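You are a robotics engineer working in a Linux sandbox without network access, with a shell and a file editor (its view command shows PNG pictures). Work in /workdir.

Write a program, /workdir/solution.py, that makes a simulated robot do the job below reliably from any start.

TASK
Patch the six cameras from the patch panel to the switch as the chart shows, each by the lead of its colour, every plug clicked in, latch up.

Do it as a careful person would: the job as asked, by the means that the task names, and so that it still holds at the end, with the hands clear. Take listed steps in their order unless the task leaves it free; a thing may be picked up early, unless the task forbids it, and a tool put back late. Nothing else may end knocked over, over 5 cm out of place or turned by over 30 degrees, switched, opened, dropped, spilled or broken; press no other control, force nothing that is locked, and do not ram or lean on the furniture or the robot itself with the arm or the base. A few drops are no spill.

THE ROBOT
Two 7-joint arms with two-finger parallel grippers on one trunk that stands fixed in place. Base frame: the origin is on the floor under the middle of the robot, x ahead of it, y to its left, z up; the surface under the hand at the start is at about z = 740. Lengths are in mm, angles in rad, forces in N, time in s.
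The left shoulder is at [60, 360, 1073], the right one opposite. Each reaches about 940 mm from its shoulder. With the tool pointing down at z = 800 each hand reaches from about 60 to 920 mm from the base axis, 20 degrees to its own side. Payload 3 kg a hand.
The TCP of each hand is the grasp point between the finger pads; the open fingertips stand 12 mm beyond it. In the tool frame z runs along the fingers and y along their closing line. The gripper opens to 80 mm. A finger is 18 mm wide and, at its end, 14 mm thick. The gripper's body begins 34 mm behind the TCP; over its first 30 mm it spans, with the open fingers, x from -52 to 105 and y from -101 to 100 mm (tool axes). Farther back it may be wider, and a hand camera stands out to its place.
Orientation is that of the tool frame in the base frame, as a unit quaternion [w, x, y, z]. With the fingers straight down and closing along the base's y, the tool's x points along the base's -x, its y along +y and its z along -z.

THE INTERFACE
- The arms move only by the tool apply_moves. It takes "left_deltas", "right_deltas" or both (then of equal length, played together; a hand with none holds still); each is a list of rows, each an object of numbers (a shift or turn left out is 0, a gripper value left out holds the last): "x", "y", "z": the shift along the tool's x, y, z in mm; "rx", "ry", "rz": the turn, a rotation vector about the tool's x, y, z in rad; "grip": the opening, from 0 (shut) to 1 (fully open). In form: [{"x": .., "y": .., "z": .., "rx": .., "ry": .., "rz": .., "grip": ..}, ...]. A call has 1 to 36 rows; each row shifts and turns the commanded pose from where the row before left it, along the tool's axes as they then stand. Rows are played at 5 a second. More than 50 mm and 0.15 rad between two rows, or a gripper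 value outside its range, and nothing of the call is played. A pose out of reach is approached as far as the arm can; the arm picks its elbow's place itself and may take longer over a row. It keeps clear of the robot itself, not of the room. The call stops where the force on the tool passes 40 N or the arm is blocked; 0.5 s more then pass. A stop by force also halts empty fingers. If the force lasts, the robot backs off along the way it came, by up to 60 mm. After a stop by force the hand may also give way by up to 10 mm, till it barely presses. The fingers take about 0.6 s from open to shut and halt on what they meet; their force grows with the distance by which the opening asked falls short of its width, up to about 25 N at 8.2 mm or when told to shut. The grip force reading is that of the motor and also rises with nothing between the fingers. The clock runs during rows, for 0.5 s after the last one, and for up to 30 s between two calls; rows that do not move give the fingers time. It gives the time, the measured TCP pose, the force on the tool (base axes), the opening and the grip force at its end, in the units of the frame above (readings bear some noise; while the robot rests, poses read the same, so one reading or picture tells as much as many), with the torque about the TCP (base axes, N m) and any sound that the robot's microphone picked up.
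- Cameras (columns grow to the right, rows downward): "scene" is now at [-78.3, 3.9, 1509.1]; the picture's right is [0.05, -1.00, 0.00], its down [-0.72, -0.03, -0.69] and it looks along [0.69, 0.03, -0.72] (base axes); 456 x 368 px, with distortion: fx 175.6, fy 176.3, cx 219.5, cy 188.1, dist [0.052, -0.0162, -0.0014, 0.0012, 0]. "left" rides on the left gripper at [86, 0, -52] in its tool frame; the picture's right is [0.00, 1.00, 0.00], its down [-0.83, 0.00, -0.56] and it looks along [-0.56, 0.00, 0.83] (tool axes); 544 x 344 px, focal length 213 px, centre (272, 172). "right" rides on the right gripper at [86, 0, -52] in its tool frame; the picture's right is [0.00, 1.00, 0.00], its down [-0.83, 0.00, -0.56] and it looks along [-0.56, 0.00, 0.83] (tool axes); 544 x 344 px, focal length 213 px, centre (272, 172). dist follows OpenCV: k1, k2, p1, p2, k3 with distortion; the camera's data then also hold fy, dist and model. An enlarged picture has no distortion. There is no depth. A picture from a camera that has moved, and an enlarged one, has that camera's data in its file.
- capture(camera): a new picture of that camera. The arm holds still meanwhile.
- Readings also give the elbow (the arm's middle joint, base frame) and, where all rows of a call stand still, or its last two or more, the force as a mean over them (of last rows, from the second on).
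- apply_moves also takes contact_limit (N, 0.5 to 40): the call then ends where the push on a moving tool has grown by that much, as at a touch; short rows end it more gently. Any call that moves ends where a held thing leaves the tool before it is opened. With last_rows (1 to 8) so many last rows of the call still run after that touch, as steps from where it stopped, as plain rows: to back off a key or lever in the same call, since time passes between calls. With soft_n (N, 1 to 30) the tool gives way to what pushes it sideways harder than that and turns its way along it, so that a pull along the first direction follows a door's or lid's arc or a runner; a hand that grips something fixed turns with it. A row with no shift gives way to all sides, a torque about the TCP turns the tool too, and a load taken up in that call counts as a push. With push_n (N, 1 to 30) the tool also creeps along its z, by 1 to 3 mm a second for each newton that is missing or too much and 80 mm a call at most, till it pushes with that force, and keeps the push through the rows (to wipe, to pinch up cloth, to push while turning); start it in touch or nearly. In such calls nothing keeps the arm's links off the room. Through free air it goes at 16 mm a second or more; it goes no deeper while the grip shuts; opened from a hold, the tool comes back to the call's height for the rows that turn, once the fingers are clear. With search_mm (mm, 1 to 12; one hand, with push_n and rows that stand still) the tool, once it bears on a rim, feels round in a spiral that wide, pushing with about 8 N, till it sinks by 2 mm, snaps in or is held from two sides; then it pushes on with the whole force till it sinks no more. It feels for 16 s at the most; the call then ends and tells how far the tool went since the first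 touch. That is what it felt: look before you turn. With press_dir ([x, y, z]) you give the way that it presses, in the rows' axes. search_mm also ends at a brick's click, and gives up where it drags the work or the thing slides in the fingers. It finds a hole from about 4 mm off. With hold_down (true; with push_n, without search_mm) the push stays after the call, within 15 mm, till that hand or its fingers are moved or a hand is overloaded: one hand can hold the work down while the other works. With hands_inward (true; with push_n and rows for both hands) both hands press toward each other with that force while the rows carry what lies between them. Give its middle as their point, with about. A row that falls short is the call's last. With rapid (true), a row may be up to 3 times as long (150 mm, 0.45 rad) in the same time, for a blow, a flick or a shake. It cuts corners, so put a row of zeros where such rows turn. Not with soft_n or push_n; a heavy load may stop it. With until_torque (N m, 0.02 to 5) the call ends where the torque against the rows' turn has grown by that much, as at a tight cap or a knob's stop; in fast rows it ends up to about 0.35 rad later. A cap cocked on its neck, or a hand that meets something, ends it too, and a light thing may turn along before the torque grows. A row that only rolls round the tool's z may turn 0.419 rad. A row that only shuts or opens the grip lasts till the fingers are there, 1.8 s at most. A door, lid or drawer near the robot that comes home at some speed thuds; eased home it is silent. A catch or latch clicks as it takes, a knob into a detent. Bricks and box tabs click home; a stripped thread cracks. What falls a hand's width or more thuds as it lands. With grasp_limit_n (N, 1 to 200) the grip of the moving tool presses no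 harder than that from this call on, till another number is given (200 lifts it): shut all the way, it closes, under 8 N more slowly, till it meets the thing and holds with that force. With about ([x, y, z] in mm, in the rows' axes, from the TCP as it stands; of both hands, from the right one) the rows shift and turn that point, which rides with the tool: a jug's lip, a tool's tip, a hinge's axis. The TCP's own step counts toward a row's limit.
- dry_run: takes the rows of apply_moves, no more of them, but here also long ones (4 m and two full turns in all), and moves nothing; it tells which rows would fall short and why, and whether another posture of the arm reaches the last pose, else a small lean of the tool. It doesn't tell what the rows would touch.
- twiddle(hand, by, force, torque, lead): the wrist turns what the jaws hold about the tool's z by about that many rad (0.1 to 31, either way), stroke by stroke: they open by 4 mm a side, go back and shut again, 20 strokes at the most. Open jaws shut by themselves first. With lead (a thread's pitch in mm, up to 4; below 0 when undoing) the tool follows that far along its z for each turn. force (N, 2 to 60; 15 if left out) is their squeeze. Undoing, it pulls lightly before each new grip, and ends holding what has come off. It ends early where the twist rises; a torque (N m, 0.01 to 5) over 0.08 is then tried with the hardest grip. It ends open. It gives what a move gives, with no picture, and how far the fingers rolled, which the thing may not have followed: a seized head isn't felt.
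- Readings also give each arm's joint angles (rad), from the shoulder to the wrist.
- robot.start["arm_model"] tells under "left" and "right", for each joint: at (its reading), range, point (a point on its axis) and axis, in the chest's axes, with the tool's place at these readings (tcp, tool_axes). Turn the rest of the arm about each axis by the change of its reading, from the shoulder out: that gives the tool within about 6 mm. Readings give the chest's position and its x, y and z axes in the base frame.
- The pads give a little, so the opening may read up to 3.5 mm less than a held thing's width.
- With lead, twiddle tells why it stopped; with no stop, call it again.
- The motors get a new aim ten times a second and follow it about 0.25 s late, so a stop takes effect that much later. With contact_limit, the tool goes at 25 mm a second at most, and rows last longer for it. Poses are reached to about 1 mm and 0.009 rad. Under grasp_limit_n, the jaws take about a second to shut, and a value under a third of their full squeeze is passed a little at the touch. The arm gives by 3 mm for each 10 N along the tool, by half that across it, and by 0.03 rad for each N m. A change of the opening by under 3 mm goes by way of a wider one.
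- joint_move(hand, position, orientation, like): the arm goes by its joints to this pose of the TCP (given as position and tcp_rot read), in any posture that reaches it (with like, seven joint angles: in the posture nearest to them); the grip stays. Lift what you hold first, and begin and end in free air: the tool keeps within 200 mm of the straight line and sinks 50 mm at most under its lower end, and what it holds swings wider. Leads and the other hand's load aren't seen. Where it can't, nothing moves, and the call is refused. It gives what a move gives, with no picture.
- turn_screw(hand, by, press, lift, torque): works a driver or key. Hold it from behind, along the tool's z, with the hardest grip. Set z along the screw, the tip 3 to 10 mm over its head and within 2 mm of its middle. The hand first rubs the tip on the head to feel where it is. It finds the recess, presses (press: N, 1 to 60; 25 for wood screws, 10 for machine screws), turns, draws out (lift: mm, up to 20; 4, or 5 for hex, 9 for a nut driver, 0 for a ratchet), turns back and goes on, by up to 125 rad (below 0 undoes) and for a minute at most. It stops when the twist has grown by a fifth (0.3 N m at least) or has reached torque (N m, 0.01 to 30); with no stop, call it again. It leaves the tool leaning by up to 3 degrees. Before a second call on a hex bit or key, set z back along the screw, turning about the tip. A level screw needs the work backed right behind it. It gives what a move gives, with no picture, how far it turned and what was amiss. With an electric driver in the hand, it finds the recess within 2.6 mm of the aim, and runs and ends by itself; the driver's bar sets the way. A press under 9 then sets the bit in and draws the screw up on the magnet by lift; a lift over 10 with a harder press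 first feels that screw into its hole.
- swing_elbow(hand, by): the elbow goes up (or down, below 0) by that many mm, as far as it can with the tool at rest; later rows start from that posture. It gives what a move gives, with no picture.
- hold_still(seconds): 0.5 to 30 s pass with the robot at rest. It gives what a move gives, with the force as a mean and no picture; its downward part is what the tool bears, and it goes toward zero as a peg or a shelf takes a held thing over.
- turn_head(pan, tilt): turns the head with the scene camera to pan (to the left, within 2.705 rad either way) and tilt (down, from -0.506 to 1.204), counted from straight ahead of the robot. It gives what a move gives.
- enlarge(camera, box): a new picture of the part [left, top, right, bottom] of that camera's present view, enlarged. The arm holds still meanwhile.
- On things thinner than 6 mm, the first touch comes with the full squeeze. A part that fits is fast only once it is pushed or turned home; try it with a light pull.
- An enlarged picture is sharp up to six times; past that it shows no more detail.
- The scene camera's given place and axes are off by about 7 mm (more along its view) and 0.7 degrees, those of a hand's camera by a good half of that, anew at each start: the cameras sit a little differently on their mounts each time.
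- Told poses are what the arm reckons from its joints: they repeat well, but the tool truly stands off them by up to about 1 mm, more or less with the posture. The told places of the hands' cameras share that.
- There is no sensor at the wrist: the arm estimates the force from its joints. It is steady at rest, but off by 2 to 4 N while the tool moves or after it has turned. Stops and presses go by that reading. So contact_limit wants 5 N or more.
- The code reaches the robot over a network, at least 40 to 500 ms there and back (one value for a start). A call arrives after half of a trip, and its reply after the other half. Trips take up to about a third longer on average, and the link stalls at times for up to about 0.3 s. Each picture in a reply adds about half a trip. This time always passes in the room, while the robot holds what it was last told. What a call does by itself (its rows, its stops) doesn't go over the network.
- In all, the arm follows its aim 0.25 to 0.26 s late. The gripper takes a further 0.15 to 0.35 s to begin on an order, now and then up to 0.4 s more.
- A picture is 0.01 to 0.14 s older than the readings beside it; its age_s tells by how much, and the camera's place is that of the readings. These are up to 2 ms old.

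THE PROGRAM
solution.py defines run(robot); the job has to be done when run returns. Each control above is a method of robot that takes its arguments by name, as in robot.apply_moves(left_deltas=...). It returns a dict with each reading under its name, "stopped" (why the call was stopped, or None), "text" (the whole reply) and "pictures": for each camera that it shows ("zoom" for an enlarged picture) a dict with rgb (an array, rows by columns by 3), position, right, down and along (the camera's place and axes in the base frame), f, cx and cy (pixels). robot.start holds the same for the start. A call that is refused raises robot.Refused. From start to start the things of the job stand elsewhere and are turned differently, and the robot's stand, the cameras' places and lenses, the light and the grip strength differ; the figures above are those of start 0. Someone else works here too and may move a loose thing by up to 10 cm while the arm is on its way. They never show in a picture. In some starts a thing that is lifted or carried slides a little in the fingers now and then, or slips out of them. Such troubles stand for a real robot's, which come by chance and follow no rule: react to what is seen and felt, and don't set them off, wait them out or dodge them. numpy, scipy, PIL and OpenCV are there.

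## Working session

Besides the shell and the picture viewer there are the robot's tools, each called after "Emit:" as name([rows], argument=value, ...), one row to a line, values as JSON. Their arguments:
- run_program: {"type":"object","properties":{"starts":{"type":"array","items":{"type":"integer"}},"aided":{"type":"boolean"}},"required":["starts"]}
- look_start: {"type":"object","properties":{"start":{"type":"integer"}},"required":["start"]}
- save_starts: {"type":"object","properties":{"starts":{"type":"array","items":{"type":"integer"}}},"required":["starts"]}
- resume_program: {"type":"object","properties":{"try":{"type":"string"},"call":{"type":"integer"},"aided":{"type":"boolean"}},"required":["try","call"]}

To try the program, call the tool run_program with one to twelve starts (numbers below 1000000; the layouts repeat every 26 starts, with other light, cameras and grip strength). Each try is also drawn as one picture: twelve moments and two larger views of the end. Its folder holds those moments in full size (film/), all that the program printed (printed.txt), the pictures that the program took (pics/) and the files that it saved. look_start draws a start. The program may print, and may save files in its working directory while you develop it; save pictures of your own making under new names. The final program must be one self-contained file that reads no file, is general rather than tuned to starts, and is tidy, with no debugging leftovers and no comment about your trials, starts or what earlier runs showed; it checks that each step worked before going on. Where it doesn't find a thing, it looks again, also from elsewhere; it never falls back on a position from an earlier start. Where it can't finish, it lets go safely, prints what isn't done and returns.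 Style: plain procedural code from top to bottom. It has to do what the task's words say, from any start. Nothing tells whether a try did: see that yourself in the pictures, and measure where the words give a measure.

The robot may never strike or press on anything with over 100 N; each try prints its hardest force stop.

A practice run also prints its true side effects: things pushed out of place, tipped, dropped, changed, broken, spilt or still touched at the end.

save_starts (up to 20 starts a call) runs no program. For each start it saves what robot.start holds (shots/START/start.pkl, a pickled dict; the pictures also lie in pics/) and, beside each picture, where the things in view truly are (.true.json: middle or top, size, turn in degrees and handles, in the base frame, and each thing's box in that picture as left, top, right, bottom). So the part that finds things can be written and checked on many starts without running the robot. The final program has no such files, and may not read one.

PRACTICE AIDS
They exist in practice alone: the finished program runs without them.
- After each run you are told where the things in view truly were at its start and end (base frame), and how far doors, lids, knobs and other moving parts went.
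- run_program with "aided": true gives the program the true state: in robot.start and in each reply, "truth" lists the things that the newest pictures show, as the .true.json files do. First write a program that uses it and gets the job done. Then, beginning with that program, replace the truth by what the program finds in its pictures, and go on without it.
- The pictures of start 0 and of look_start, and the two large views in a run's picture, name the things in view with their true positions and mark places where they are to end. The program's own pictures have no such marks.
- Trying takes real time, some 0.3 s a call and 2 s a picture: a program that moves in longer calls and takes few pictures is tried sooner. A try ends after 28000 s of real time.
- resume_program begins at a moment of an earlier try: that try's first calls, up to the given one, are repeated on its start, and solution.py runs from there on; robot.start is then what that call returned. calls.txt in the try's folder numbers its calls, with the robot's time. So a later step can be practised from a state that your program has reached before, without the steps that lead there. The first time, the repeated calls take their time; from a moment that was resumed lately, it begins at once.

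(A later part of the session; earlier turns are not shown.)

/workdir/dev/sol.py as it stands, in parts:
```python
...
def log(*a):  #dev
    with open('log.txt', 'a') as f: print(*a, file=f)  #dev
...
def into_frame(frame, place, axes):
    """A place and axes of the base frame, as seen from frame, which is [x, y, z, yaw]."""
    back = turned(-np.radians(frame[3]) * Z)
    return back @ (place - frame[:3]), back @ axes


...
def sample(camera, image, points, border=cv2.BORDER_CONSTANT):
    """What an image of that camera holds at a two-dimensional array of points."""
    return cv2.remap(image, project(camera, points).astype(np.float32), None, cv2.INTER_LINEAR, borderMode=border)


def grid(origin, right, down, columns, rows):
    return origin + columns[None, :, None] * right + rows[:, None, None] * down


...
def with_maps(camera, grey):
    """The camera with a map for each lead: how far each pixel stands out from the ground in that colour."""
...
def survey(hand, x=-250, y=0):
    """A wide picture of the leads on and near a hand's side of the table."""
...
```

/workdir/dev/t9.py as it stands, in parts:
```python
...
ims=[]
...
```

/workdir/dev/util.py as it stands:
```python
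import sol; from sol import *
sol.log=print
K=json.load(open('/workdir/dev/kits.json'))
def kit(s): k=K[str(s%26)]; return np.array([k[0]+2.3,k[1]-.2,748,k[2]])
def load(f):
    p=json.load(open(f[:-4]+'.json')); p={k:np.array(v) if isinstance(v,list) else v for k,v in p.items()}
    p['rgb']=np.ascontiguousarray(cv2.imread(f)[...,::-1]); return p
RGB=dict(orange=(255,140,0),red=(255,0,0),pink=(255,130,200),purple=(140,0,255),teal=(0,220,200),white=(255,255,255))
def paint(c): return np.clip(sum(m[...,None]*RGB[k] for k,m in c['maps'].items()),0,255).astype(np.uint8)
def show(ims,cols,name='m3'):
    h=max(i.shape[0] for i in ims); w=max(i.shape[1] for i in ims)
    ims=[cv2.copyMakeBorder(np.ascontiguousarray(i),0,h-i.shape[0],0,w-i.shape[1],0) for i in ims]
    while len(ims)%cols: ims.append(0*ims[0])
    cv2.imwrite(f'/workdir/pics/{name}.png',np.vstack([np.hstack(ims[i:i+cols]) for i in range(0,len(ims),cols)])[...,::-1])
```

```bash
cd /workdir; cat > dev/seg.py <<'E'
import sys,re,glob
d,=glob.glob('/workdir/runs/%s'%sys.argv[1].replace('_','_start')); a,b=map(float,sys.argv[2:4]); t=0; opt=sys.argv[4] if len(sys.argv)>4 else ''
for l in open(d+'/log.txt'):
    m=re.match(r'    (\w+) t ([\d.]+) aim (\[.*?\]) err (\[.*?\]) F (\[.*?\]) w (\S+) el (\[.*?\]) q (\[.*?\]) (.*)',l)
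    if m: t=float(m[2])
    if not a<=t<=b: continue
    if m:
        if 's' in opt: continue
        num=lambda s:[float(v) for v in re.findall(r'-?[\d.]+',s)]
        I=lambda s:' '.join('%.0f'%v for v in num(s))
        e=m[9].replace('out of reach, approached as far as the arm can','OOR').replace('(1 is at the shoulder)','').replace('the force on the tool ','').replace('tool went since the first touch','').replace('; the commanded pose','|')
        l=' '.join([' ',m[1][0],m[2],'['+I(m[3])+']','err['+I(m[4])+']' if max(map(abs,num(m[4])))>2 else '','F['+I(m[5])+']' if 'f' in opt else '','w',m[6],m[8] if 'q' in opt else '',e[:110]])
    elif 'kept' in l and 'k' not in opt: continue
    print(re.sub(' +',' ',l.rstrip())[:210])
E
python3 dev/seg.py 014_2 335 372 f; echo; python3 dev/seg.py 014_5 360 385 f; echo; python3 dev/seg.py 014_5 440 505 f; python3 - <<'E'
import pickle,glob
s=pickle.load(open(glob.glob('/workdir/shots/*/start.pkl')[0],'rb'))
print(s['arm_model']['left'])
E
```

```text
 r 338.6 [-149 -81 125 130 0] F[1 -2 0] w 0.0
 r 341.3 [-202 -126 125 130 0] F[2 -1 -2] w 0.0
 inspected red [-185.3 -91.5 5. 131.5 0. 0. ] fit 0.66 guess [-185.4 -91.6 130. ] TRUE err [ 1.1 -1. -0.2] dyaw 0.6 tilt 0 h 10
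 crowding 0.00
 r 344.4 [-184 -92 100 132 8] F[2 -2 -0] w 21.8
 r 347.2 [-184 -92 14 132 8] F[1 -0 0] w 21.8
 r 348.5 [-184 -92 14 131 8] F[1 -0 1] w 12.6
 r 355.6 [-41 4 100 -0 8] F[0 -0 1] w 12.6
 held match 0.17 (6, 12)
 FAILED to plug in; width 12.6
 r 357.9 [-153 2 100 0 8] F[2 1 -1] w 12.6
 r 362.3 [-153 2 17 -0 8] F[-0 0 0] w 12.6
 r 364.0 [-153 2 18 0 8] F[-0 0 0] w 16.6
 r 366.1 [-154 3 115 0 8] F[-0 1 -2] w 16.6
PATCH red [2, 6] t 366.1
 r 368.1 [-250 0 300 90 -22] err[69 0 -130 -63 22] F[-0 -0 -2] w 15.5 ['heard: thud', 'stopped in row 6 (right hand): the held thing left the tool| is now the measured one']
 seen red 0.71 [-215 55 110] 0.40 [-102 -150 -180] 0.40 [-233 -111 160] 0.38 [-145 -40 140] 0.37 [ -55 -109 90]

 l 362.3 [-41 4 100 -0 8] F[-3 -1 0] w 12.6
 held match 0.40 (6, 6)
 l 364.4 [-41 4 48 -0 8] F[2 -1 0] w 12.6
 l 365.8 [-32 4 48 0 8] F[-4 -1 1] w 12.6
 l 371.7 [-32 4 48 0 8] err[15 0 -1 -0 -0] F[-3 -4 0] w 12.6 ['the left : [12.3, 0.6, -1.4]', 'heard: snap', 'stopped in row 1 (left hand): it sank and bears again, or is
 l 373.4 [-21 4 46 -0 8] err[5 -0 -0 0 -0] F[0 -0 1] w 12.6 ["stopped in row 5 (left hand): changed by as much as was asked| now lies on the row's line, as far along as t
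 FELT left yaw 0 click True off [-1.6 0.2 -1.3 -0.4 -0.4] pulled -0.0 w 12.6
 l 374.2 [-16 4 46 -0 8] F[0 0 1] w 12.6
 l 375.5 [-16 4 46 -0 8] F[-1 1 2] w 15.6
 l 377.1 [-16 4 115 -0 8] F[-0 2 -1] w 15.6
PATCH red [2] t 377.1
 l 380.8 [-230 400 250 0 0] F[1 0 -0] w 15.6

 l 440.5 [-41 136 45 -180 -8] F[-0 4 1] w 12.6
 l 441.9 [-32 136 45 -180 -8] F[2 -1 -1] w 12.6
 l 447.4 [-32 136 45 -180 -8] err[16 0 -1 0 1] F[-0 1 -1] w 12.6 ['the left : [12.3, -0.3, -1.4]', 'heard: snap', 'stopped in row 1 (left hand): it sank and bears again, or is
 l 449.1 [-21 136 44 -180 -7] err[5 -0 0 0 -0] F[1 -0 0] w 12.6 ["stopped in row 5 (left hand): changed by as much as was asked| now lies on the row's line, as far along as t
 FELT left yaw -180 click True off [-0.8 0.2 -1. -0.2 0.9] pulled 0.0 w 12.6
 l 449.8 [-16 136 44 -180 -7] F[1 -0 0] w 12.6
 l 451.1 [-16 136 44 -180 -7] F[1 -1 1] w 15.6
 l 452.7 [-16 136 115 -180 -7] F[0 -2 1] w 15.6
PATCH pink [4, 8] t 452.7
 l 456.3 [-250 0 300 -90 -22] F[-1 0 0] w 15.6
 seen pink 0.74 [-234 100 -130] 0.41 [-78 232 70] 0.39 [-197 151 60] 0.38 [-137 136 40] 0.37 [-174 179 60]
 l 460.9 [-230 400 250 0 0] F[0 -4 2] w 15.6
 r 464.2 [-250 0 300 90 -22] err[-0 -24 -4 -5 1] F[-2 0 3] w 0.0 ['right hand OOR: row 13 (row 13: the arm would meet the other arm; short by 25.0 mm and 0.105 rad)']
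 seen pink 0.74 [-234 100 -130] 0.41 [-78 232 70] 0.39 [-197 151 60] 0.38 [-137 136 40] 0.37 [-174 179 60]
 r 468.2 [-230 -400 250 -0 -0] F[-1 0 -1] w 0.0
 l 471.8 [-170 150 300 -90 -22] F[1 -1 0] w 15.6
 seen pink 0.76 [-234 99 -130] 0.74 [-234 100 -130] 0.41 [-191 80 -120] 0.41 [-78 232 70] 0.40 [-205 141 60]
 l 476.2 [-230 400 250 0 0] F[1 -6 0] w 15.6
 r 479.8 [-170 -150 300 90 -22] F[-1 1 3] w 0.0
 seen pink 0.76 [-234 99 -130] 0.41 [-191 80 -120] 0.41 [-78 232 70] 0.40 [-205 141 60] 0.39 [-197 151 60]
 r 484.1 [-230 -400 250 -0 0] F[-1 0 0] w 0.0
 hold ('left', 0, 8) jack 4
 l 488.5 [-214 111 125 -120 -0] F[1 -0 3] w 15.6
 l 490.1 [-154 76 125 -120 0] F[0 -3 -1] w 15.6
 inspected pink [-187.3 91.9 3.9 -136.5 2. -80. ] fit 0.31 guess [-191.7 80.7 -120. ] TRUE err [-0.6 -1.4 -0.2] dyaw -3.1 tilt 0 h 10
 crowding 0.10
 cable 9 [ 25 20 18 118 118 117 115 113] [-156.5 123.3 2.5 -130.5]
 l 493.5 [-156 123 100 -130 -0] F[2 -2 3] w 13.6
 l 495.9 [-156 123 13 -130 -0] err[1 1 3 0 -0] F[4 -3 7] w 13.9
 l 497.1 [-156 124 14 -130 -0] F[-1 2 7] w 0.0
 l 499.1 [-156 124 15 -130 -0] F[1 -3 0] w 13.9
 l 500.9 [-157 125 115 -131 -0] F[2 -1 2] w 13.9
PATCH pink [4, 8] t 500.9
 l 503.3 [-250 0 300 -90 -22] F[1 -2 0] w 13.9
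 seen pink 0.74 [-234 100 -130] 0.41 [-80 231 70] 0.40 [-197 151 60] 0.39 [-151 134 60] 0.38 [-183 89 -130]
{'at': [0.3564, -0.04311, 0.09355, 2.2218, 0.00454, 0.96255, 0.4475], 'range': [[-2.86234, 2.86234], [-1.72788, 1.72788], [-2.86234, 2.86234], [0.10472, 3.03687], [-2.86234, 2.86234], [-0.57596, 3.12414], [-3.64774, 2.07694]], 'point': [[60.0, 360.0, 0.0], [60.0, 360.0, 0.0], [47.3, 364.7, 315.7], [121.5, 328.9, 319.2], [448.0, 171.9, 167.5], [448.0, 171.9, 167.5], [527.3, 133.8, 60.5]], 'axis': [[0.0, 0.0, -1.0], [0.349, 0.9371, 0.0], [0.0403, -0.015, -0.9991], [0.4349, 0.9005, 0.004], [-0.74, 0.3548, 0.5714], [0.4326, 0.9016, 0.0003], [-0.0002, -0.0003, 1.0]], 'slides': [False, False, False, False, False, False, False], 'tcp': [527.3, 133.9, -39.5], 'tool_axes': [[-1.0, -0.0002, -0.0002], [-0.0002, 1.0, 0.0003], [0.0002, 0.0003, -1.0]]}
```

```bash
cd /workdir; cat > dev/sv.py <<'E'
# sv.py cols scale run_start:k[,k..] ...   shows kept pictures (p suffix: painted map)
import sys,glob
sys.path.insert(0,'/workdir/dev')
from util import *
cols,sc=int(sys.argv[1]),float(sys.argv[2]); ims=[]
for a in sys.argv[3:]:
    r,ks=a.split(':'); d='/workdir/runs/'+r.replace('_','_start')
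    if ks[0]=='S':
        fs=sorted(glob.glob(d+'/k*survey.pkl')); ks=','.join(f.split('/k')[-1].split('_')[0] for f in eval('fs[%s]'%ks[1:].replace(';',':')))
    for k in ks.split(','):
        f,=glob.glob(d+'/k%03d_*.pkl'%int(k.rstrip('p'))); t=pickle.load(open(f,'rb'))
        c=t[0][0] if isinstance(t[0],list) else t[0]
        for im in [c['rgb']]+([paint(with_maps(c,t[1]))] if 'p' in k else []):
            if 'survey' in f: im=sample(c,im,grid(0*X,-Y,-X,np.arange(-340,340,1.25),np.arange(-10,470,1.4)))
            im=cv2.resize(im,None,fx=sc,fy=sc,interpolation=cv2.INTER_AREA); cv2.putText(im,r+':'+k,(3,12),0,.45,(255,255,0),1); ims.append(im)
show(ims,cols)
E
python3 dev/sv.py 4 .7 '014_5:S2;60;3'; python3 dev/seg.py 014_5 500 1000 s | grep -v 'seen\|hold' | cut -c1-130 | head -40
```

```text
PATCH pink [4, 8] t 500.9
 inspected pink [-183.9 89.2 4.6 -130. 3. -2.9] fit 0.25 guess [-184.3 88.1 -130. ] TRUE err [-1.7 -0. 0.6] dyaw 0.4 tilt 0 h 10
PATCH pink [4, 8] t 524.2
 inspected pink [ -77.2 233.2 3.9 70.7 4. -100. ] fit 0.00 guess [-78.8 234.2 70. ] TRUE err [179.5 -54.9 -0.1] dyaw -158.9 tilt 0
PATCH pink [4, 8] t 564.0
 inspected pink [-226.9 109.5 4.3 60. -5. -74. ] fit 0.32 guess [-204.6 142.4 60. ] TRUE err [18.4 -2.8 -0.2] dyaw -168.6 tilt 0 h
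 crowding 0.00
 cable 1 [10] [-239.9 87. 4.3 60. ]
PATCH pink [4, 8] t 614.9
 inspected pink [-183.8 89.3 4.2 -130. 2. 0. ] fit 0.25 guess [-184.3 89.6 -130. ] TRUE err [-1.8 -0. 0.2] dyaw 0.4 tilt 0 h 10
 crowding 0.00
 held match 0.22 (0, 6)
 FAILED to plug in; width 12.6
PATCH pink [4, 8] t 657.3
 inspected pink [-273.2 133.9 3.8 44.7 7. -88.9] fit 0.26 guess [-267.2 144.2 50. ] TRUE err [67.4 -7.2 8. ] dyaw -169.9 tilt -5 h
 crowding 0.06
 cable 7 [24 16 11 12 16 16] [-306.8 105.8 2.2 29.7]
PATCH pink [4, 8] t 684.5
 inspected pink [-278.1 129.4 2.6 208.5 5. 26. ] fit 0.25 guess [-259.6 135.1 30. ] TRUE err [-52.5 -16.5 6.7] dyaw -12.1 tilt -5 
 crowding 0.00
PATCH pink [4, 8] t 701.8
 inspected pink [-214.2 173.2 5. 34.3 7. -69.1] fit 0.20 guess [-196.7 181.3 30. ] TRUE err [138.3 10.9 9.2] dyaw 173.7 tilt -5 h 
PATCH pink [4, 8] t 707.2
 inspected pink [-276.1 132.8 -0.8 -150. 0. 117.1] fit 0.25 guess [-278.8 131.9 -150. ] TRUE err [-56.4 -16.9 3.1] dyaw -10.6 tilt
 crowding 0.68
 cable 13 [75 77 78 81 84 86 89 95 96 95 92 85] [-248.4 148.8 2.5 -150. ]
PATCH pink [4, 8] t 718.6
 inspected pink [-214.5 168.2 4.6 30.8 -11. -165.1] fit 0.12 guess [-218.4 164.3 30. ] TRUE err [134.6 14.8 7.8] dyaw 170.3 tilt -
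PATCH orange [0, 7] t 723.8
 inspected orange [-297.1 -123.7 -3. 143.8 -5. -2.9] fit 0.66 guess [-297.2 -123.2 140. ] TRUE err [ 3.2 -1.6 -1.2] dyaw -0.8 tilt
 crowding 0.00
 held match 0.30 (6, 11)
 FAILED to plug in; width 12.6
PATCH orange [0, 7] t 760.1
 inspected orange [-134.8 -11.9 40.6 32.5 -1. -46.9] fit 1.10 guess [-83.6 -29.7 0. ] TRUE err [-36.8 -8.6 -40.4] dyaw 20.9 tilt 3
 crowding 0.85
 cable 6 [100 101 96 80 55] [-179.8 -45. 40.6 41.5]
PATCH orange [0, 7] t 781.1
 inspected orange [-167.8 -177. 4.6 178.5 8. -80. ] fit 0.17 guess [-191.7 -178.5 180. ] TRUE err [-201. 28.5 8.2] dyaw 10.9 tilt 
PATCH orange [0, 7] t 792.1
```

View /workdir/pics/m3.png

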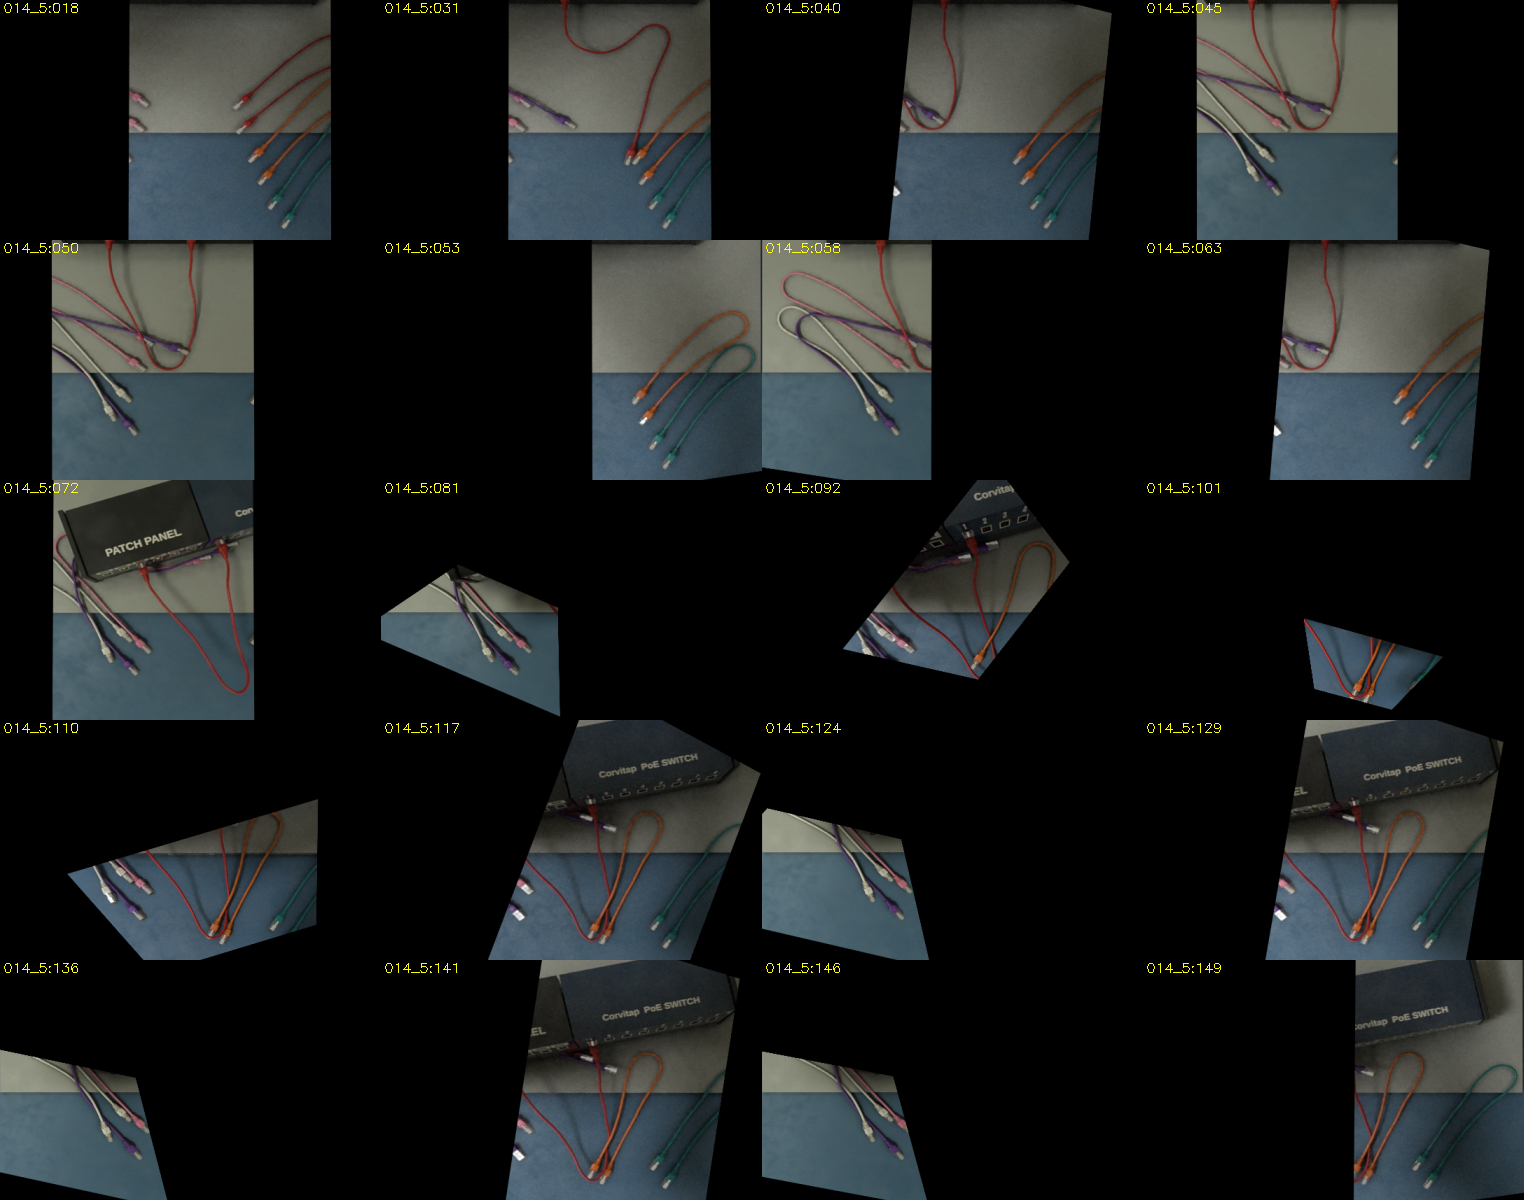

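```bash
cd /workdir; python3 dev/seg.py 014_5 600 662 fk | cut -c1-170; cat runs/014_start5/printed.txt | tail -5; python3 dev/sv.py 4 .7 014_5:64,65,67,68,69,70
```

```text
 l 606.2 [-247 91 100 -120 -0] F[3 -0 2] w 0.0
 l 608.6 [-247 91 20 -120 0] F[1 1 3] w 0.0
 l 610.2 [-247 91 21 -120 -0] F[0 0 7] w 0.0
 l 612.2 [-242 88 20 -120 -0] F[-1 0 4] w 0.0
 l 613.0 [-242 88 20 -120 -0] F[-0 0 4] w 0.0
 l 614.9 [-242 88 115 -120 -0] F[1 -2 2] w 0.0
PATCH pink [4, 8] t 614.9
 kept k061_state
 l 616.9 [-250 -0 300 -90 -22] F[2 -3 1] w 0.0
 kept k062_survey
 seen pink 0.73 [-228 97 -130] 0.42 [-200 139 60] 0.41 [-78 234 70] 0.40 [-152 133 60] 0.39 [-183 89 -130]
 l 621.1 [-230 400 250 -0 0] F[2 -5 1] w 0.0
 r 624.3 [-250 -0 300 90 -22] err[0 -20 -3 -4 1] F[-2 2 3] w 0.0 ['right hand OOR: row 13 (row 13: the arm would meet the other arm; short by 21.0 mm and 0.087 rad)']
 kept k063_survey
 seen pink 0.73 [-228 97 -130] 0.42 [-200 139 60] 0.41 [-78 234 70] 0.40 [-152 133 60] 0.39 [-183 89 -130]
 r 628.4 [-230 -400 250 -0 0] F[-2 0 -1] w 0.0
 l 632.0 [-170 150 300 -90 -22] F[-1 -1 2] w 0.0
 kept k064_survey
 seen pink 0.77 [-228 96 -130] 0.73 [-228 97 -130] 0.50 [-184 89 -130] 0.42 [-200 139 60] 0.41 [-78 234 70]
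 hold ('left', 0, 8) jack 4
 l 635.3 [-202 124 125 -130 0] F[2 -2 -1] w 0.0
 l 636.9 [-148 79 125 -130 -0] F[1 -2 2] w 0.0
 kept k065_inspect_pink
 inspected pink [-183.8 89.3 4.2 -130. 2. 0. ] fit 0.25 guess [-184.3 89.6 -130. ] TRUE err [-1.8 -0. 0.2] dyaw 0.4 tilt 0 h 10
 crowding 0.00
 l 639.3 [-183 90 100 -130 8] F[4 -2 -1] w 22.1
 l 641.7 [-183 90 14 -130 8] F[-0 -1 -0] w 22.1
 l 642.9 [-183 90 14 -130 8] F[-0 -1 -0] w 12.6
 kept k066_held
 l 648.8 [-42 80 100 -0 8] F[0 -3 -0] w 12.6
 kept k067_held
 held match 0.22 (0, 6)
 FAILED to plug in; width 12.6
 l 650.2 [-154 26 100 0 8] err[1 2 -1 -0 0] F[4 -1 -2] w 12.6
 l 654.2 [-154 26 17 0 8] F[1 1 1] w 12.6
 l 655.5 [-154 26 17 -0 8] F[1 0 1] w 15.6
 l 657.3 [-155 26 115 -0 8] F[-0 1 -1] w 15.6
PATCH pink [4, 8] t 657.3
 kept k068_state
 l 660.9 [-250 0 300 -90 -22] err[1 -0 -5 -0 -0] F[7 -1 -16] w 17.0
 kept k069_survey
 seen pink 0.74 [-320 97 -150] 0.46 [-267 144 50] 0.41 [-191 183 30] 0.39 [-120 232 0] 0.39 [-256 138 30]
 hold ('left', 0, 8) jack 4Traceback (most recent call last):
  File "/workdir/dev/sv.py", line 12, in <module>
    c=t[0][0] if isinstance(t[0],list) else t[0]
                            ~^^^
KeyError: 0
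```

View /workdir/pics/m3.png

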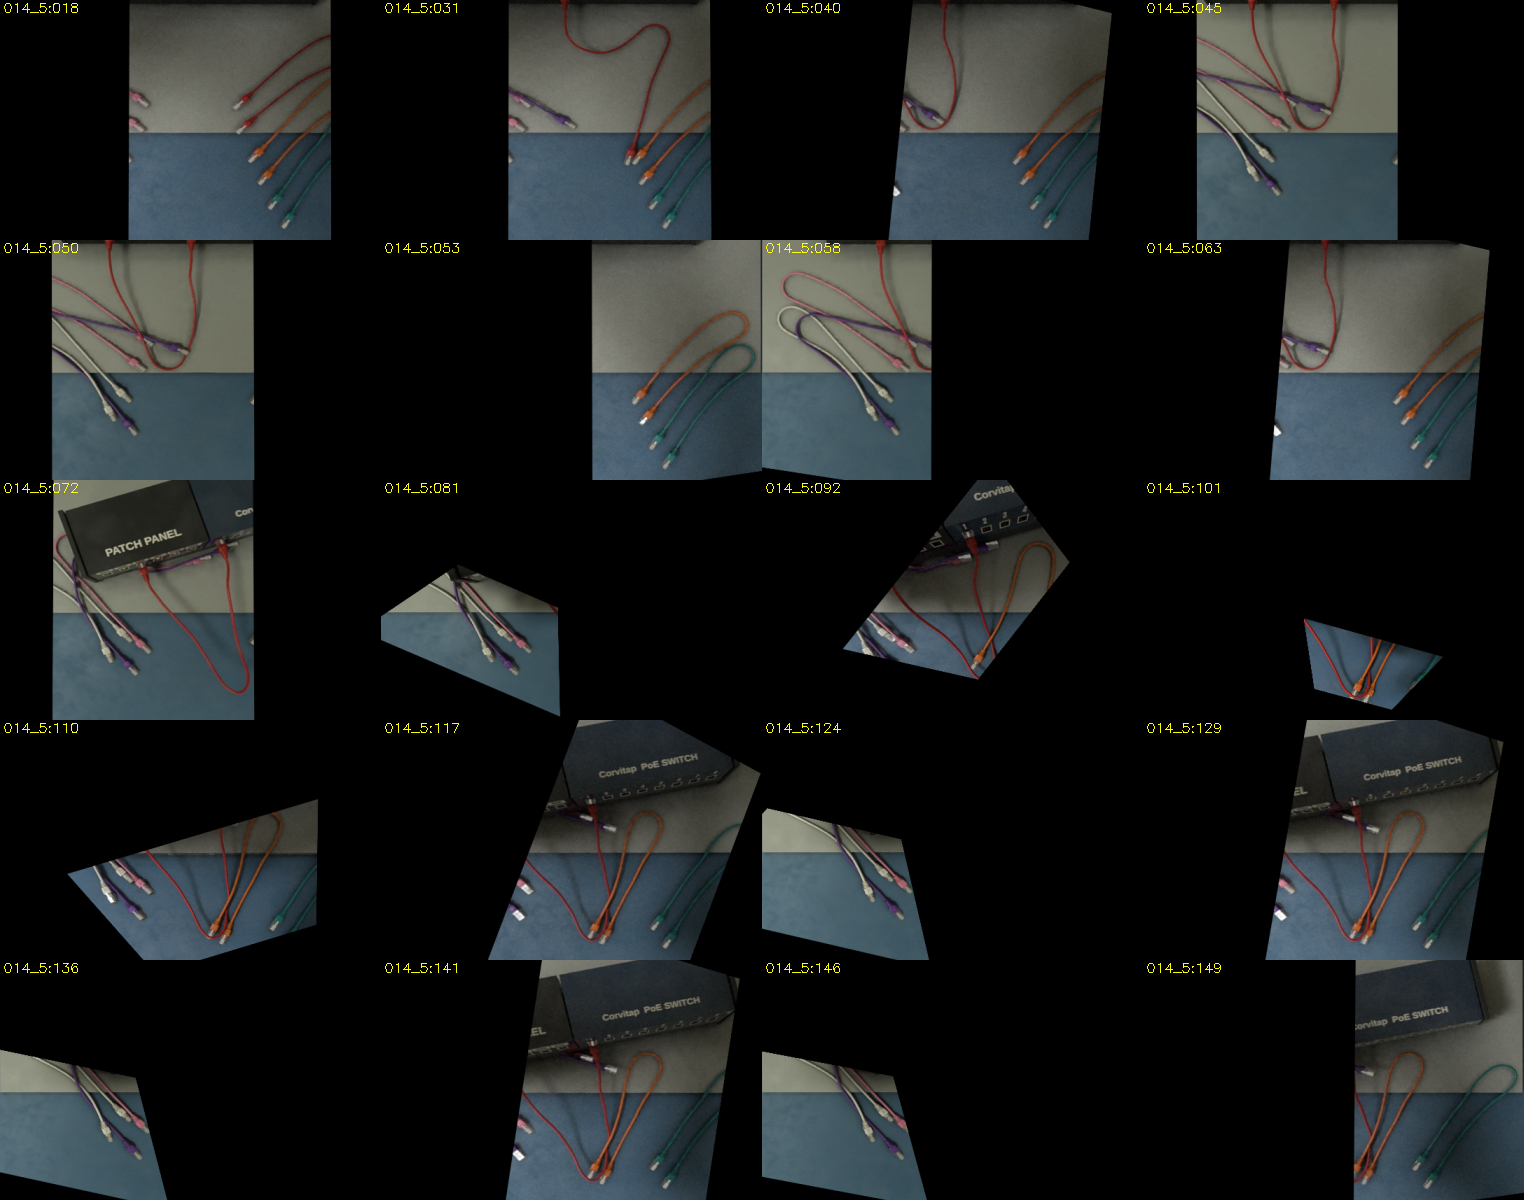

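```bash
cd /workdir; python3 dev/seg.py 014_5 168 222 q | grep -v 'cable\|insp' | cut -c1-150; grep -h 'aim \[-230\. *-\?400\|aim \[-250' runs/014_start5/log.txt | sed 's/err.*el/el/; s/  */ /g' | cut -c1-130 | head -16
```

```text
 l 168.6 [-238 88 13 -88 0] w 3.4 [-0.2 0.6 0.5 2.2 -0.7 0.5 -0.7]
 l 172.0 [-416 194 6 -146 -0] w 3.4 [-0.5 0.4 0.4 2.7 -1.2 0.2 -1.4]
 l 173.5 [-416 194 7 -146 -0] w 14.3 [-0.5 0.4 0.4 2.7 -1.2 0.2 -1.4]
 l 175.7 [-416 194 115 -146 -0] w 14.3 [-0.7 -0.3 1.1 2.9 0.6 0.5 -2.8]
SPREAD purple t 175.7
 l 178.2 [-229 70 125 -90 0] w 14.3 [-1.7 -0.6 2.1 2.2 0.8 0.8 -1.7]
 l 179.8 [-159 70 125 -90 -0] w 14.3 [-1.9 -0.7 2.2 1.9 0.8 0.9 -1.7]
 l 182.2 [-196 88 100 -91 -0] w 14.3 [-1.9 -0.7 2.2 2.1 0.8 0.8 -1.8]
 l 184.6 [-196 88 13 -91 0] w 14.3 [-2. -0.9 2.4 2. 1. 0.7 -1.9]
 l 185.6 [-196 88 13 -91 -0] w 3.7 [-2. -0.9 2.4 2. 1. 0.7 -1.9]
 l 189.0 [-361 175 6 -143 0] w 3.7 [-2.1 -0.5 2.6 2.6 1.1 0.3 -3. ]
 l 190.2 [-361 175 6 -143 0] w 13.6 [-2.1 -0.5 2.6 2.6 1.1 0.3 -3. ]
 l 192.1 [-361 176 115 -143 0] w 13.6 [-1.2 -0.1 1.5 2.7 0.2 0.4 -2.4]
SPREAD white t 192.1
 l 194.8 [-200 76 125 -90 0] w 13.6 [-1.8 -0.7 2.2 2.1 0.8 0.8 -1.7]
 l 196.4 [-130 76 125 -90 -0] w 13.6 [-2. -0.8 2.2 1.8 0.8 1. -1.7]
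 l 198.8 [-169 88 100 -90 0] w 13.6 [-1.9 -0.8 2.2 2. 0.8 0.8 -1.8]
 l 201.2 [-169 88 13 -90 0] w 13.6 [-2.1 -0.9 2.4 1.9 0.9 0.7 -1.9]
 l 202.4 [-169 88 13 -90 0] w 3.4 [-2.1 -0.9 2.4 1.9 0.9 0.7 -1.9]
 l 205.8 [-320 159 6 -137 0] w 3.4 [-2.1 -0.6 2.5 2.5 1. 0.4 -2.9]
 l 207.4 [-319 159 7 -137 0] w 13.6 [-2.1 -0.6 2.5 2.5 1. 0.4 -2.9]
 l 209.2 [-319 158 115 -137 0] w 13.6 [-1.7 -0.3 2. 2.6 0.5 0.5 -2.5]
SPREAD white t 209.2
 l 211.6 [-158 72 125 -90 0] w 13.6 [-1.9 -0.8 2.2 1.9 0.8 0.9 -1.7]
 l 213.2 [-88 72 125 -90 0] w 13.6 [-2.1 -0.9 2.3 1.6 0.8 1. -1.7]
 l 215.6 [-127 88 100 -88 0] w 13.6 [-2. -0.9 2.2 1.8 0.8 0.9 -1.8]
 l 218.0 [-127 88 13 -88 0] w 13.6 [-2.1 -1. 2.4 1.7 0.9 0.8 -1.8]
 l 219.2 [-127 88 13 -88 0] w 3.7 [-2.1 -1. 2.4 1.7 0.9 0.8 -1.8]
 right t 6.9 aim [-230. -400. 250. -0. -0.] el [ 118. -357. 1394.] q [ 0.1 -0.1 -0. 2.4 -0. 0.9 0.1] 
 left t 21.9 aim [-230. 400. 250. -0. 0.] el [ 155. 387. 1384.] q [-0.6 0.1 0.4 2.2 -0. 0.9 -0.2] 
 right t 41.6 aim [-250. -0. 300. 90. -22.] el [ 249. -215. 1296.] q [ 0.5 0.6 0.4 1.3 -0.4 1.6 -0.6] 
 right t 150.1 aim [-230. -400. 250. 0. -0.] el [ 116. -358. 1395.] q [ 0.2 -0.1 -0.1 2.4 -0. 0.8 0.1] 
 left t 153.7 aim [-250. 0. 300. -90. -22.] el [ 207. 315. 1361.] q [-0.1 0.3 0.8 1.8 -0.5 1.4 -0.8] 
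 left t 264.7 aim [-230. 400. 250. -0. 0.] el [ 195. 243. 1346.] q [-2. -0.5 1.6 2.2 0.6 1. -0.7] 
 right t 268.2 aim [-250. 0. 300. 90. -22.] el [ 241. -206. 1297.] q [ 0.6 0.6 0.3 1.3 -0.4 1.6 -0.6] 
 right t 272.8 aim [-230. -400. 250. 0. 0.] el [ 117. -357. 1395.] q [ 0.1 -0.1 -0.1 2.4 -0. 0.9 0.1] 
 left t 304.8 aim [-230. 400. 250. -0. 0.] el [ 215. 186. 1302.] q [-1.9 -0.8 1.6 2.1 0.8 1.2 -0.8] ['heard: thud']
 right t 308.4 aim [-250. 0. 300. 90. -22.] el [ 243. -208. 1297.] q [ 0.6 0.6 0.3 1.3 -0.4 1.6 -0.6] 
 right t 312.8 aim [-230. -400. 250. 0. 0.] el [ 117. -357. 1394.] q [ 0.1 -0.1 -0. 2.4 -0. 0.9 0.1] 
 left t 337.3 aim [-230. 400. 250. -0. -0.] el [ 226. 164. 1274.] q [-1.9 -0.9 1.5 2.1 1. 1.3 -0.9] 
 right t 340.9 aim [-250. -0. 300. 90. -22.] el [ 239. -208. 1300.] q [ 0.6 0.6 0.3 1.3 -0.4 1.6 -0.6] 
 right t 345.4 aim [-230. -400. 250. 0. 0.] el [ 117. -357. 1395.] q [ 0.1 -0.1 -0. 2.4 0. 0.9 0.1] 
 left t 380.8 aim [-230. 400. 250. 0. 0.] el [ 232. 156. 1262.] q [-2. -0.9 1.5 2.1 1. 1.3 -0.9] 
 right t 385.2 aim [-250. 0. 300. 90. -22.] el [ 272. -233. 1286.] q [ 0.3 0.7 0.7 1.3 -0.6 1.7 -0.5] 
```

```bash
cd /workdir; python3 dev/seg.py 014_5 262 306  | cut -c1-170; grep -c thud runs/014*/log.txt; grep -h -B3 'left the tool' runs/014*/log.txt | sed 's/err.*F/F/; s/el \[.*q \[[^]]*\]//; s/  */ /g' | grep -v kept | cut -c1-150 | head -50
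```

```text
 l 262.2 [-144 124 100 0 28] w 0.0
PATCH red [2, 6] t 262.2
 l 264.7 [-230 400 250 -0 0] w 0.0
 r 268.2 [-250 0 300 90 -22] w 0.0
 seen red 0.59 [-238 -98 130] 0.59 [-188 -95 140] 0.37 [ -71 -238 -70] 0.36 [-135 -238 -70] 0.33 [ -98 -196 -60]
 r 272.8 [-230 -400 250 0 0] w 0.0
 hold ('left', -180, 8) jack 6
 l 276.4 [-199 -132 125 -40 -0] w 0.0
 l 278.0 [-154 -79 125 -40 -0] w 0.0
 inspected red [-189.8 -96.3 4.2 135.5 -1. 0. ] fit 0.61 guess [-188.4 -95.9 140. ] TRUE err [-0.3 -0.8 0. ] dyaw -0.1 tilt 0 h 10
 crowding 0.00
 l 280.8 [-189 -97 100 -44 -8] w 22.1
 l 283.2 [-189 -97 14 -44 -8] w 22.1
 l 284.4 [-189 -97 14 -45 -8] w 12.6
 l 290.5 [-40 4 100 -180 -8] w 12.6
 held match 0.23 (0, 19)
 FAILED to plug in; width 12.6
 l 291.9 [-153 2 100 -180 -8] w 12.6
 l 295.9 [-153 2 18 -180 -8] w 12.6
 l 297.2 [-153 2 18 -180 -8] w 16.0
 l 299.0 [-152 2 115 -180 -8] w 15.6
PATCH red [2, 6] t 299.0
 l 304.8 [-230 400 250 -0 0] w 15.6 ['heard: thud']
runs/014_start0/log.txt:1
runs/014_start1/log.txt:0
runs/014_start13/log.txt:0
runs/014_start130/log.txt:1
runs/014_start2/log.txt:1
runs/014_start3/log.txt:0
runs/014_start5/log.txt:2
runs/014_start9/log.txt:0
 right t 1159.3 aim [-393.6 191.1 6. 56.2 -8. ] F [0.4, 0.4, -1.9] w 21.4 
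 right t 1160.8 aim [-393.6 190.9 5.7 56.3 -8. ] F [0.7, 0.3, -1.6] w 12.5 
 right t 1165.1 aim [-40.9 -80. 100. 180. -8. ] F [2.4, 0.2, -5.5] w 0.0 ['stopped in row 14 (right hand): the held thing left the tool; the commanded
--
 right t 366.1 aim [-153.5 2.6 115. 0. 8.1] F [-0.3, 0.6, -2.0] w 16.6 
PATCH red [2, 6] t 366.1
 right t 368.1 aim [-250. 0. 300. 90. -22.] F [-0.2, -0.4, -1.9] w 15.5 ['heard: thud', 'stopped in row 6 (right hand): the held thing left the tool; 
```

```bash
cd /workdir/dev; cat > t14.py <<'E'
from util import *
import glob,sys
P=[]
for d in sorted(glob.glob('/workdir/runs/014*')):
    fs=sorted(glob.glob(d+'/k*held.pkl')); n=lambda f:int(f.split('/k')[-1][:3])
    for a,b in zip(fs,fs[1:]):
        if n(b)==n(a)+1:
            A,B=(pickle.load(open(f,'rb')) for f in (a,b))
            def inhand(T):
                ps=[((into_frame(T[5],np.array(t['centre']),np.eye(3))[0]-T[2])@T[3],t['tilt']) for t in T[4] if 'plug' in t['name']]
                ps=[p for p in ps if np.linalg.norm(p[0])<20]
                return np.r_[ps[0][0],ps[0][1]] if ps else np.full(4,np.nan)
            P.append((d[23:]+':%d'%n(a),A[1],B[1],inhand(B)-inhand(A)))
pickle.dump(P,open('held.pkl','wb')); ims=[]
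for name,a,b,dd in P:
    im=np.hstack([np.exp(x)/np.exp(x).max()*255 for x in (a,b)]+[np.zeros((160,6))]).astype(np.uint8)
    im=cv2.cvtColor(np.vstack([np.zeros((24,im.shape[1]),np.uint8),im[::-1]]),cv2.COLOR_GRAY2RGB); cv2.putText(im,name,(0,10),0,.35,(255,255,0)); cv2.putText(im,'%.0f %.0f %.0f'%tuple(dd[[0,2,3]]),(0,21),0,.35,(255,255,0)); ims.append(im)
show(ims[:65],13); print(len(P))
E
python3 t14.py
```

```text
71
```

View /workdir/pics/m3.png

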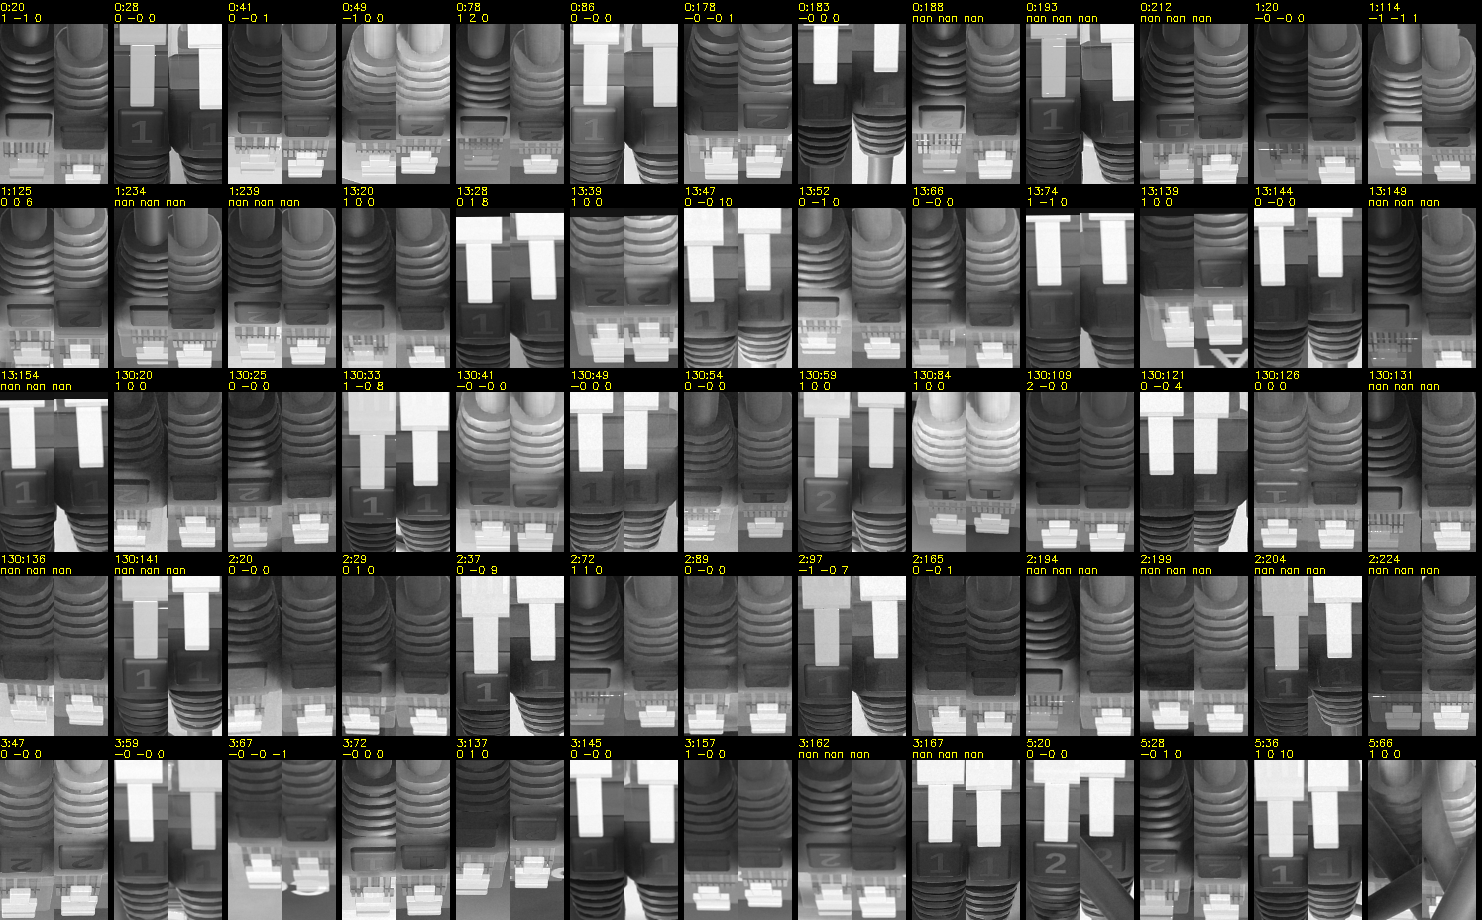

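```bash
cd /workdir; ls runs/014_start{0,2,3,130}/k*inspect_white* | sed 's/runs.014_start//; s/_inspect_white.pkl//' | tr '\n' ' '; ls runs/014_start13/k0[234]*inspect* | sed 's/.*k0//' | tr '\n' ' '; python3 dev/sv.py 4 .7 014_13:77p,81p,24p,35p,32p,43p
```

```text
0/k013 0/k014 0/k114 0/k120 0/k126 0/k132 0/k138 0/k144 0/k150 0/k156 0/k162 0/k168 130/k013 130/k014 130/k066 130/k071 130/k077 130/k083 130/k088 130/k091 130/k094 130/k097 130/k100 130/k103 2/k013 2/k014 2/k104 2/k110 2/k116 2/k122 2/k128 2/k134 2/k140 2/k146 2/k152 2/k158 3/k013 3/k014 3/k079 3/k085 3/k091 3/k097 3/k103 3/k109 3/k115 3/k121 3/k127 3/k133 24_inspect_red.pkl 27_inspect_red.pkl 32_inspect_pink.pkl 35_inspect_pink.pkl 38_inspect_pink.pkl 43_inspect_pink.pkl 46_inspect_pink.pkl 
```

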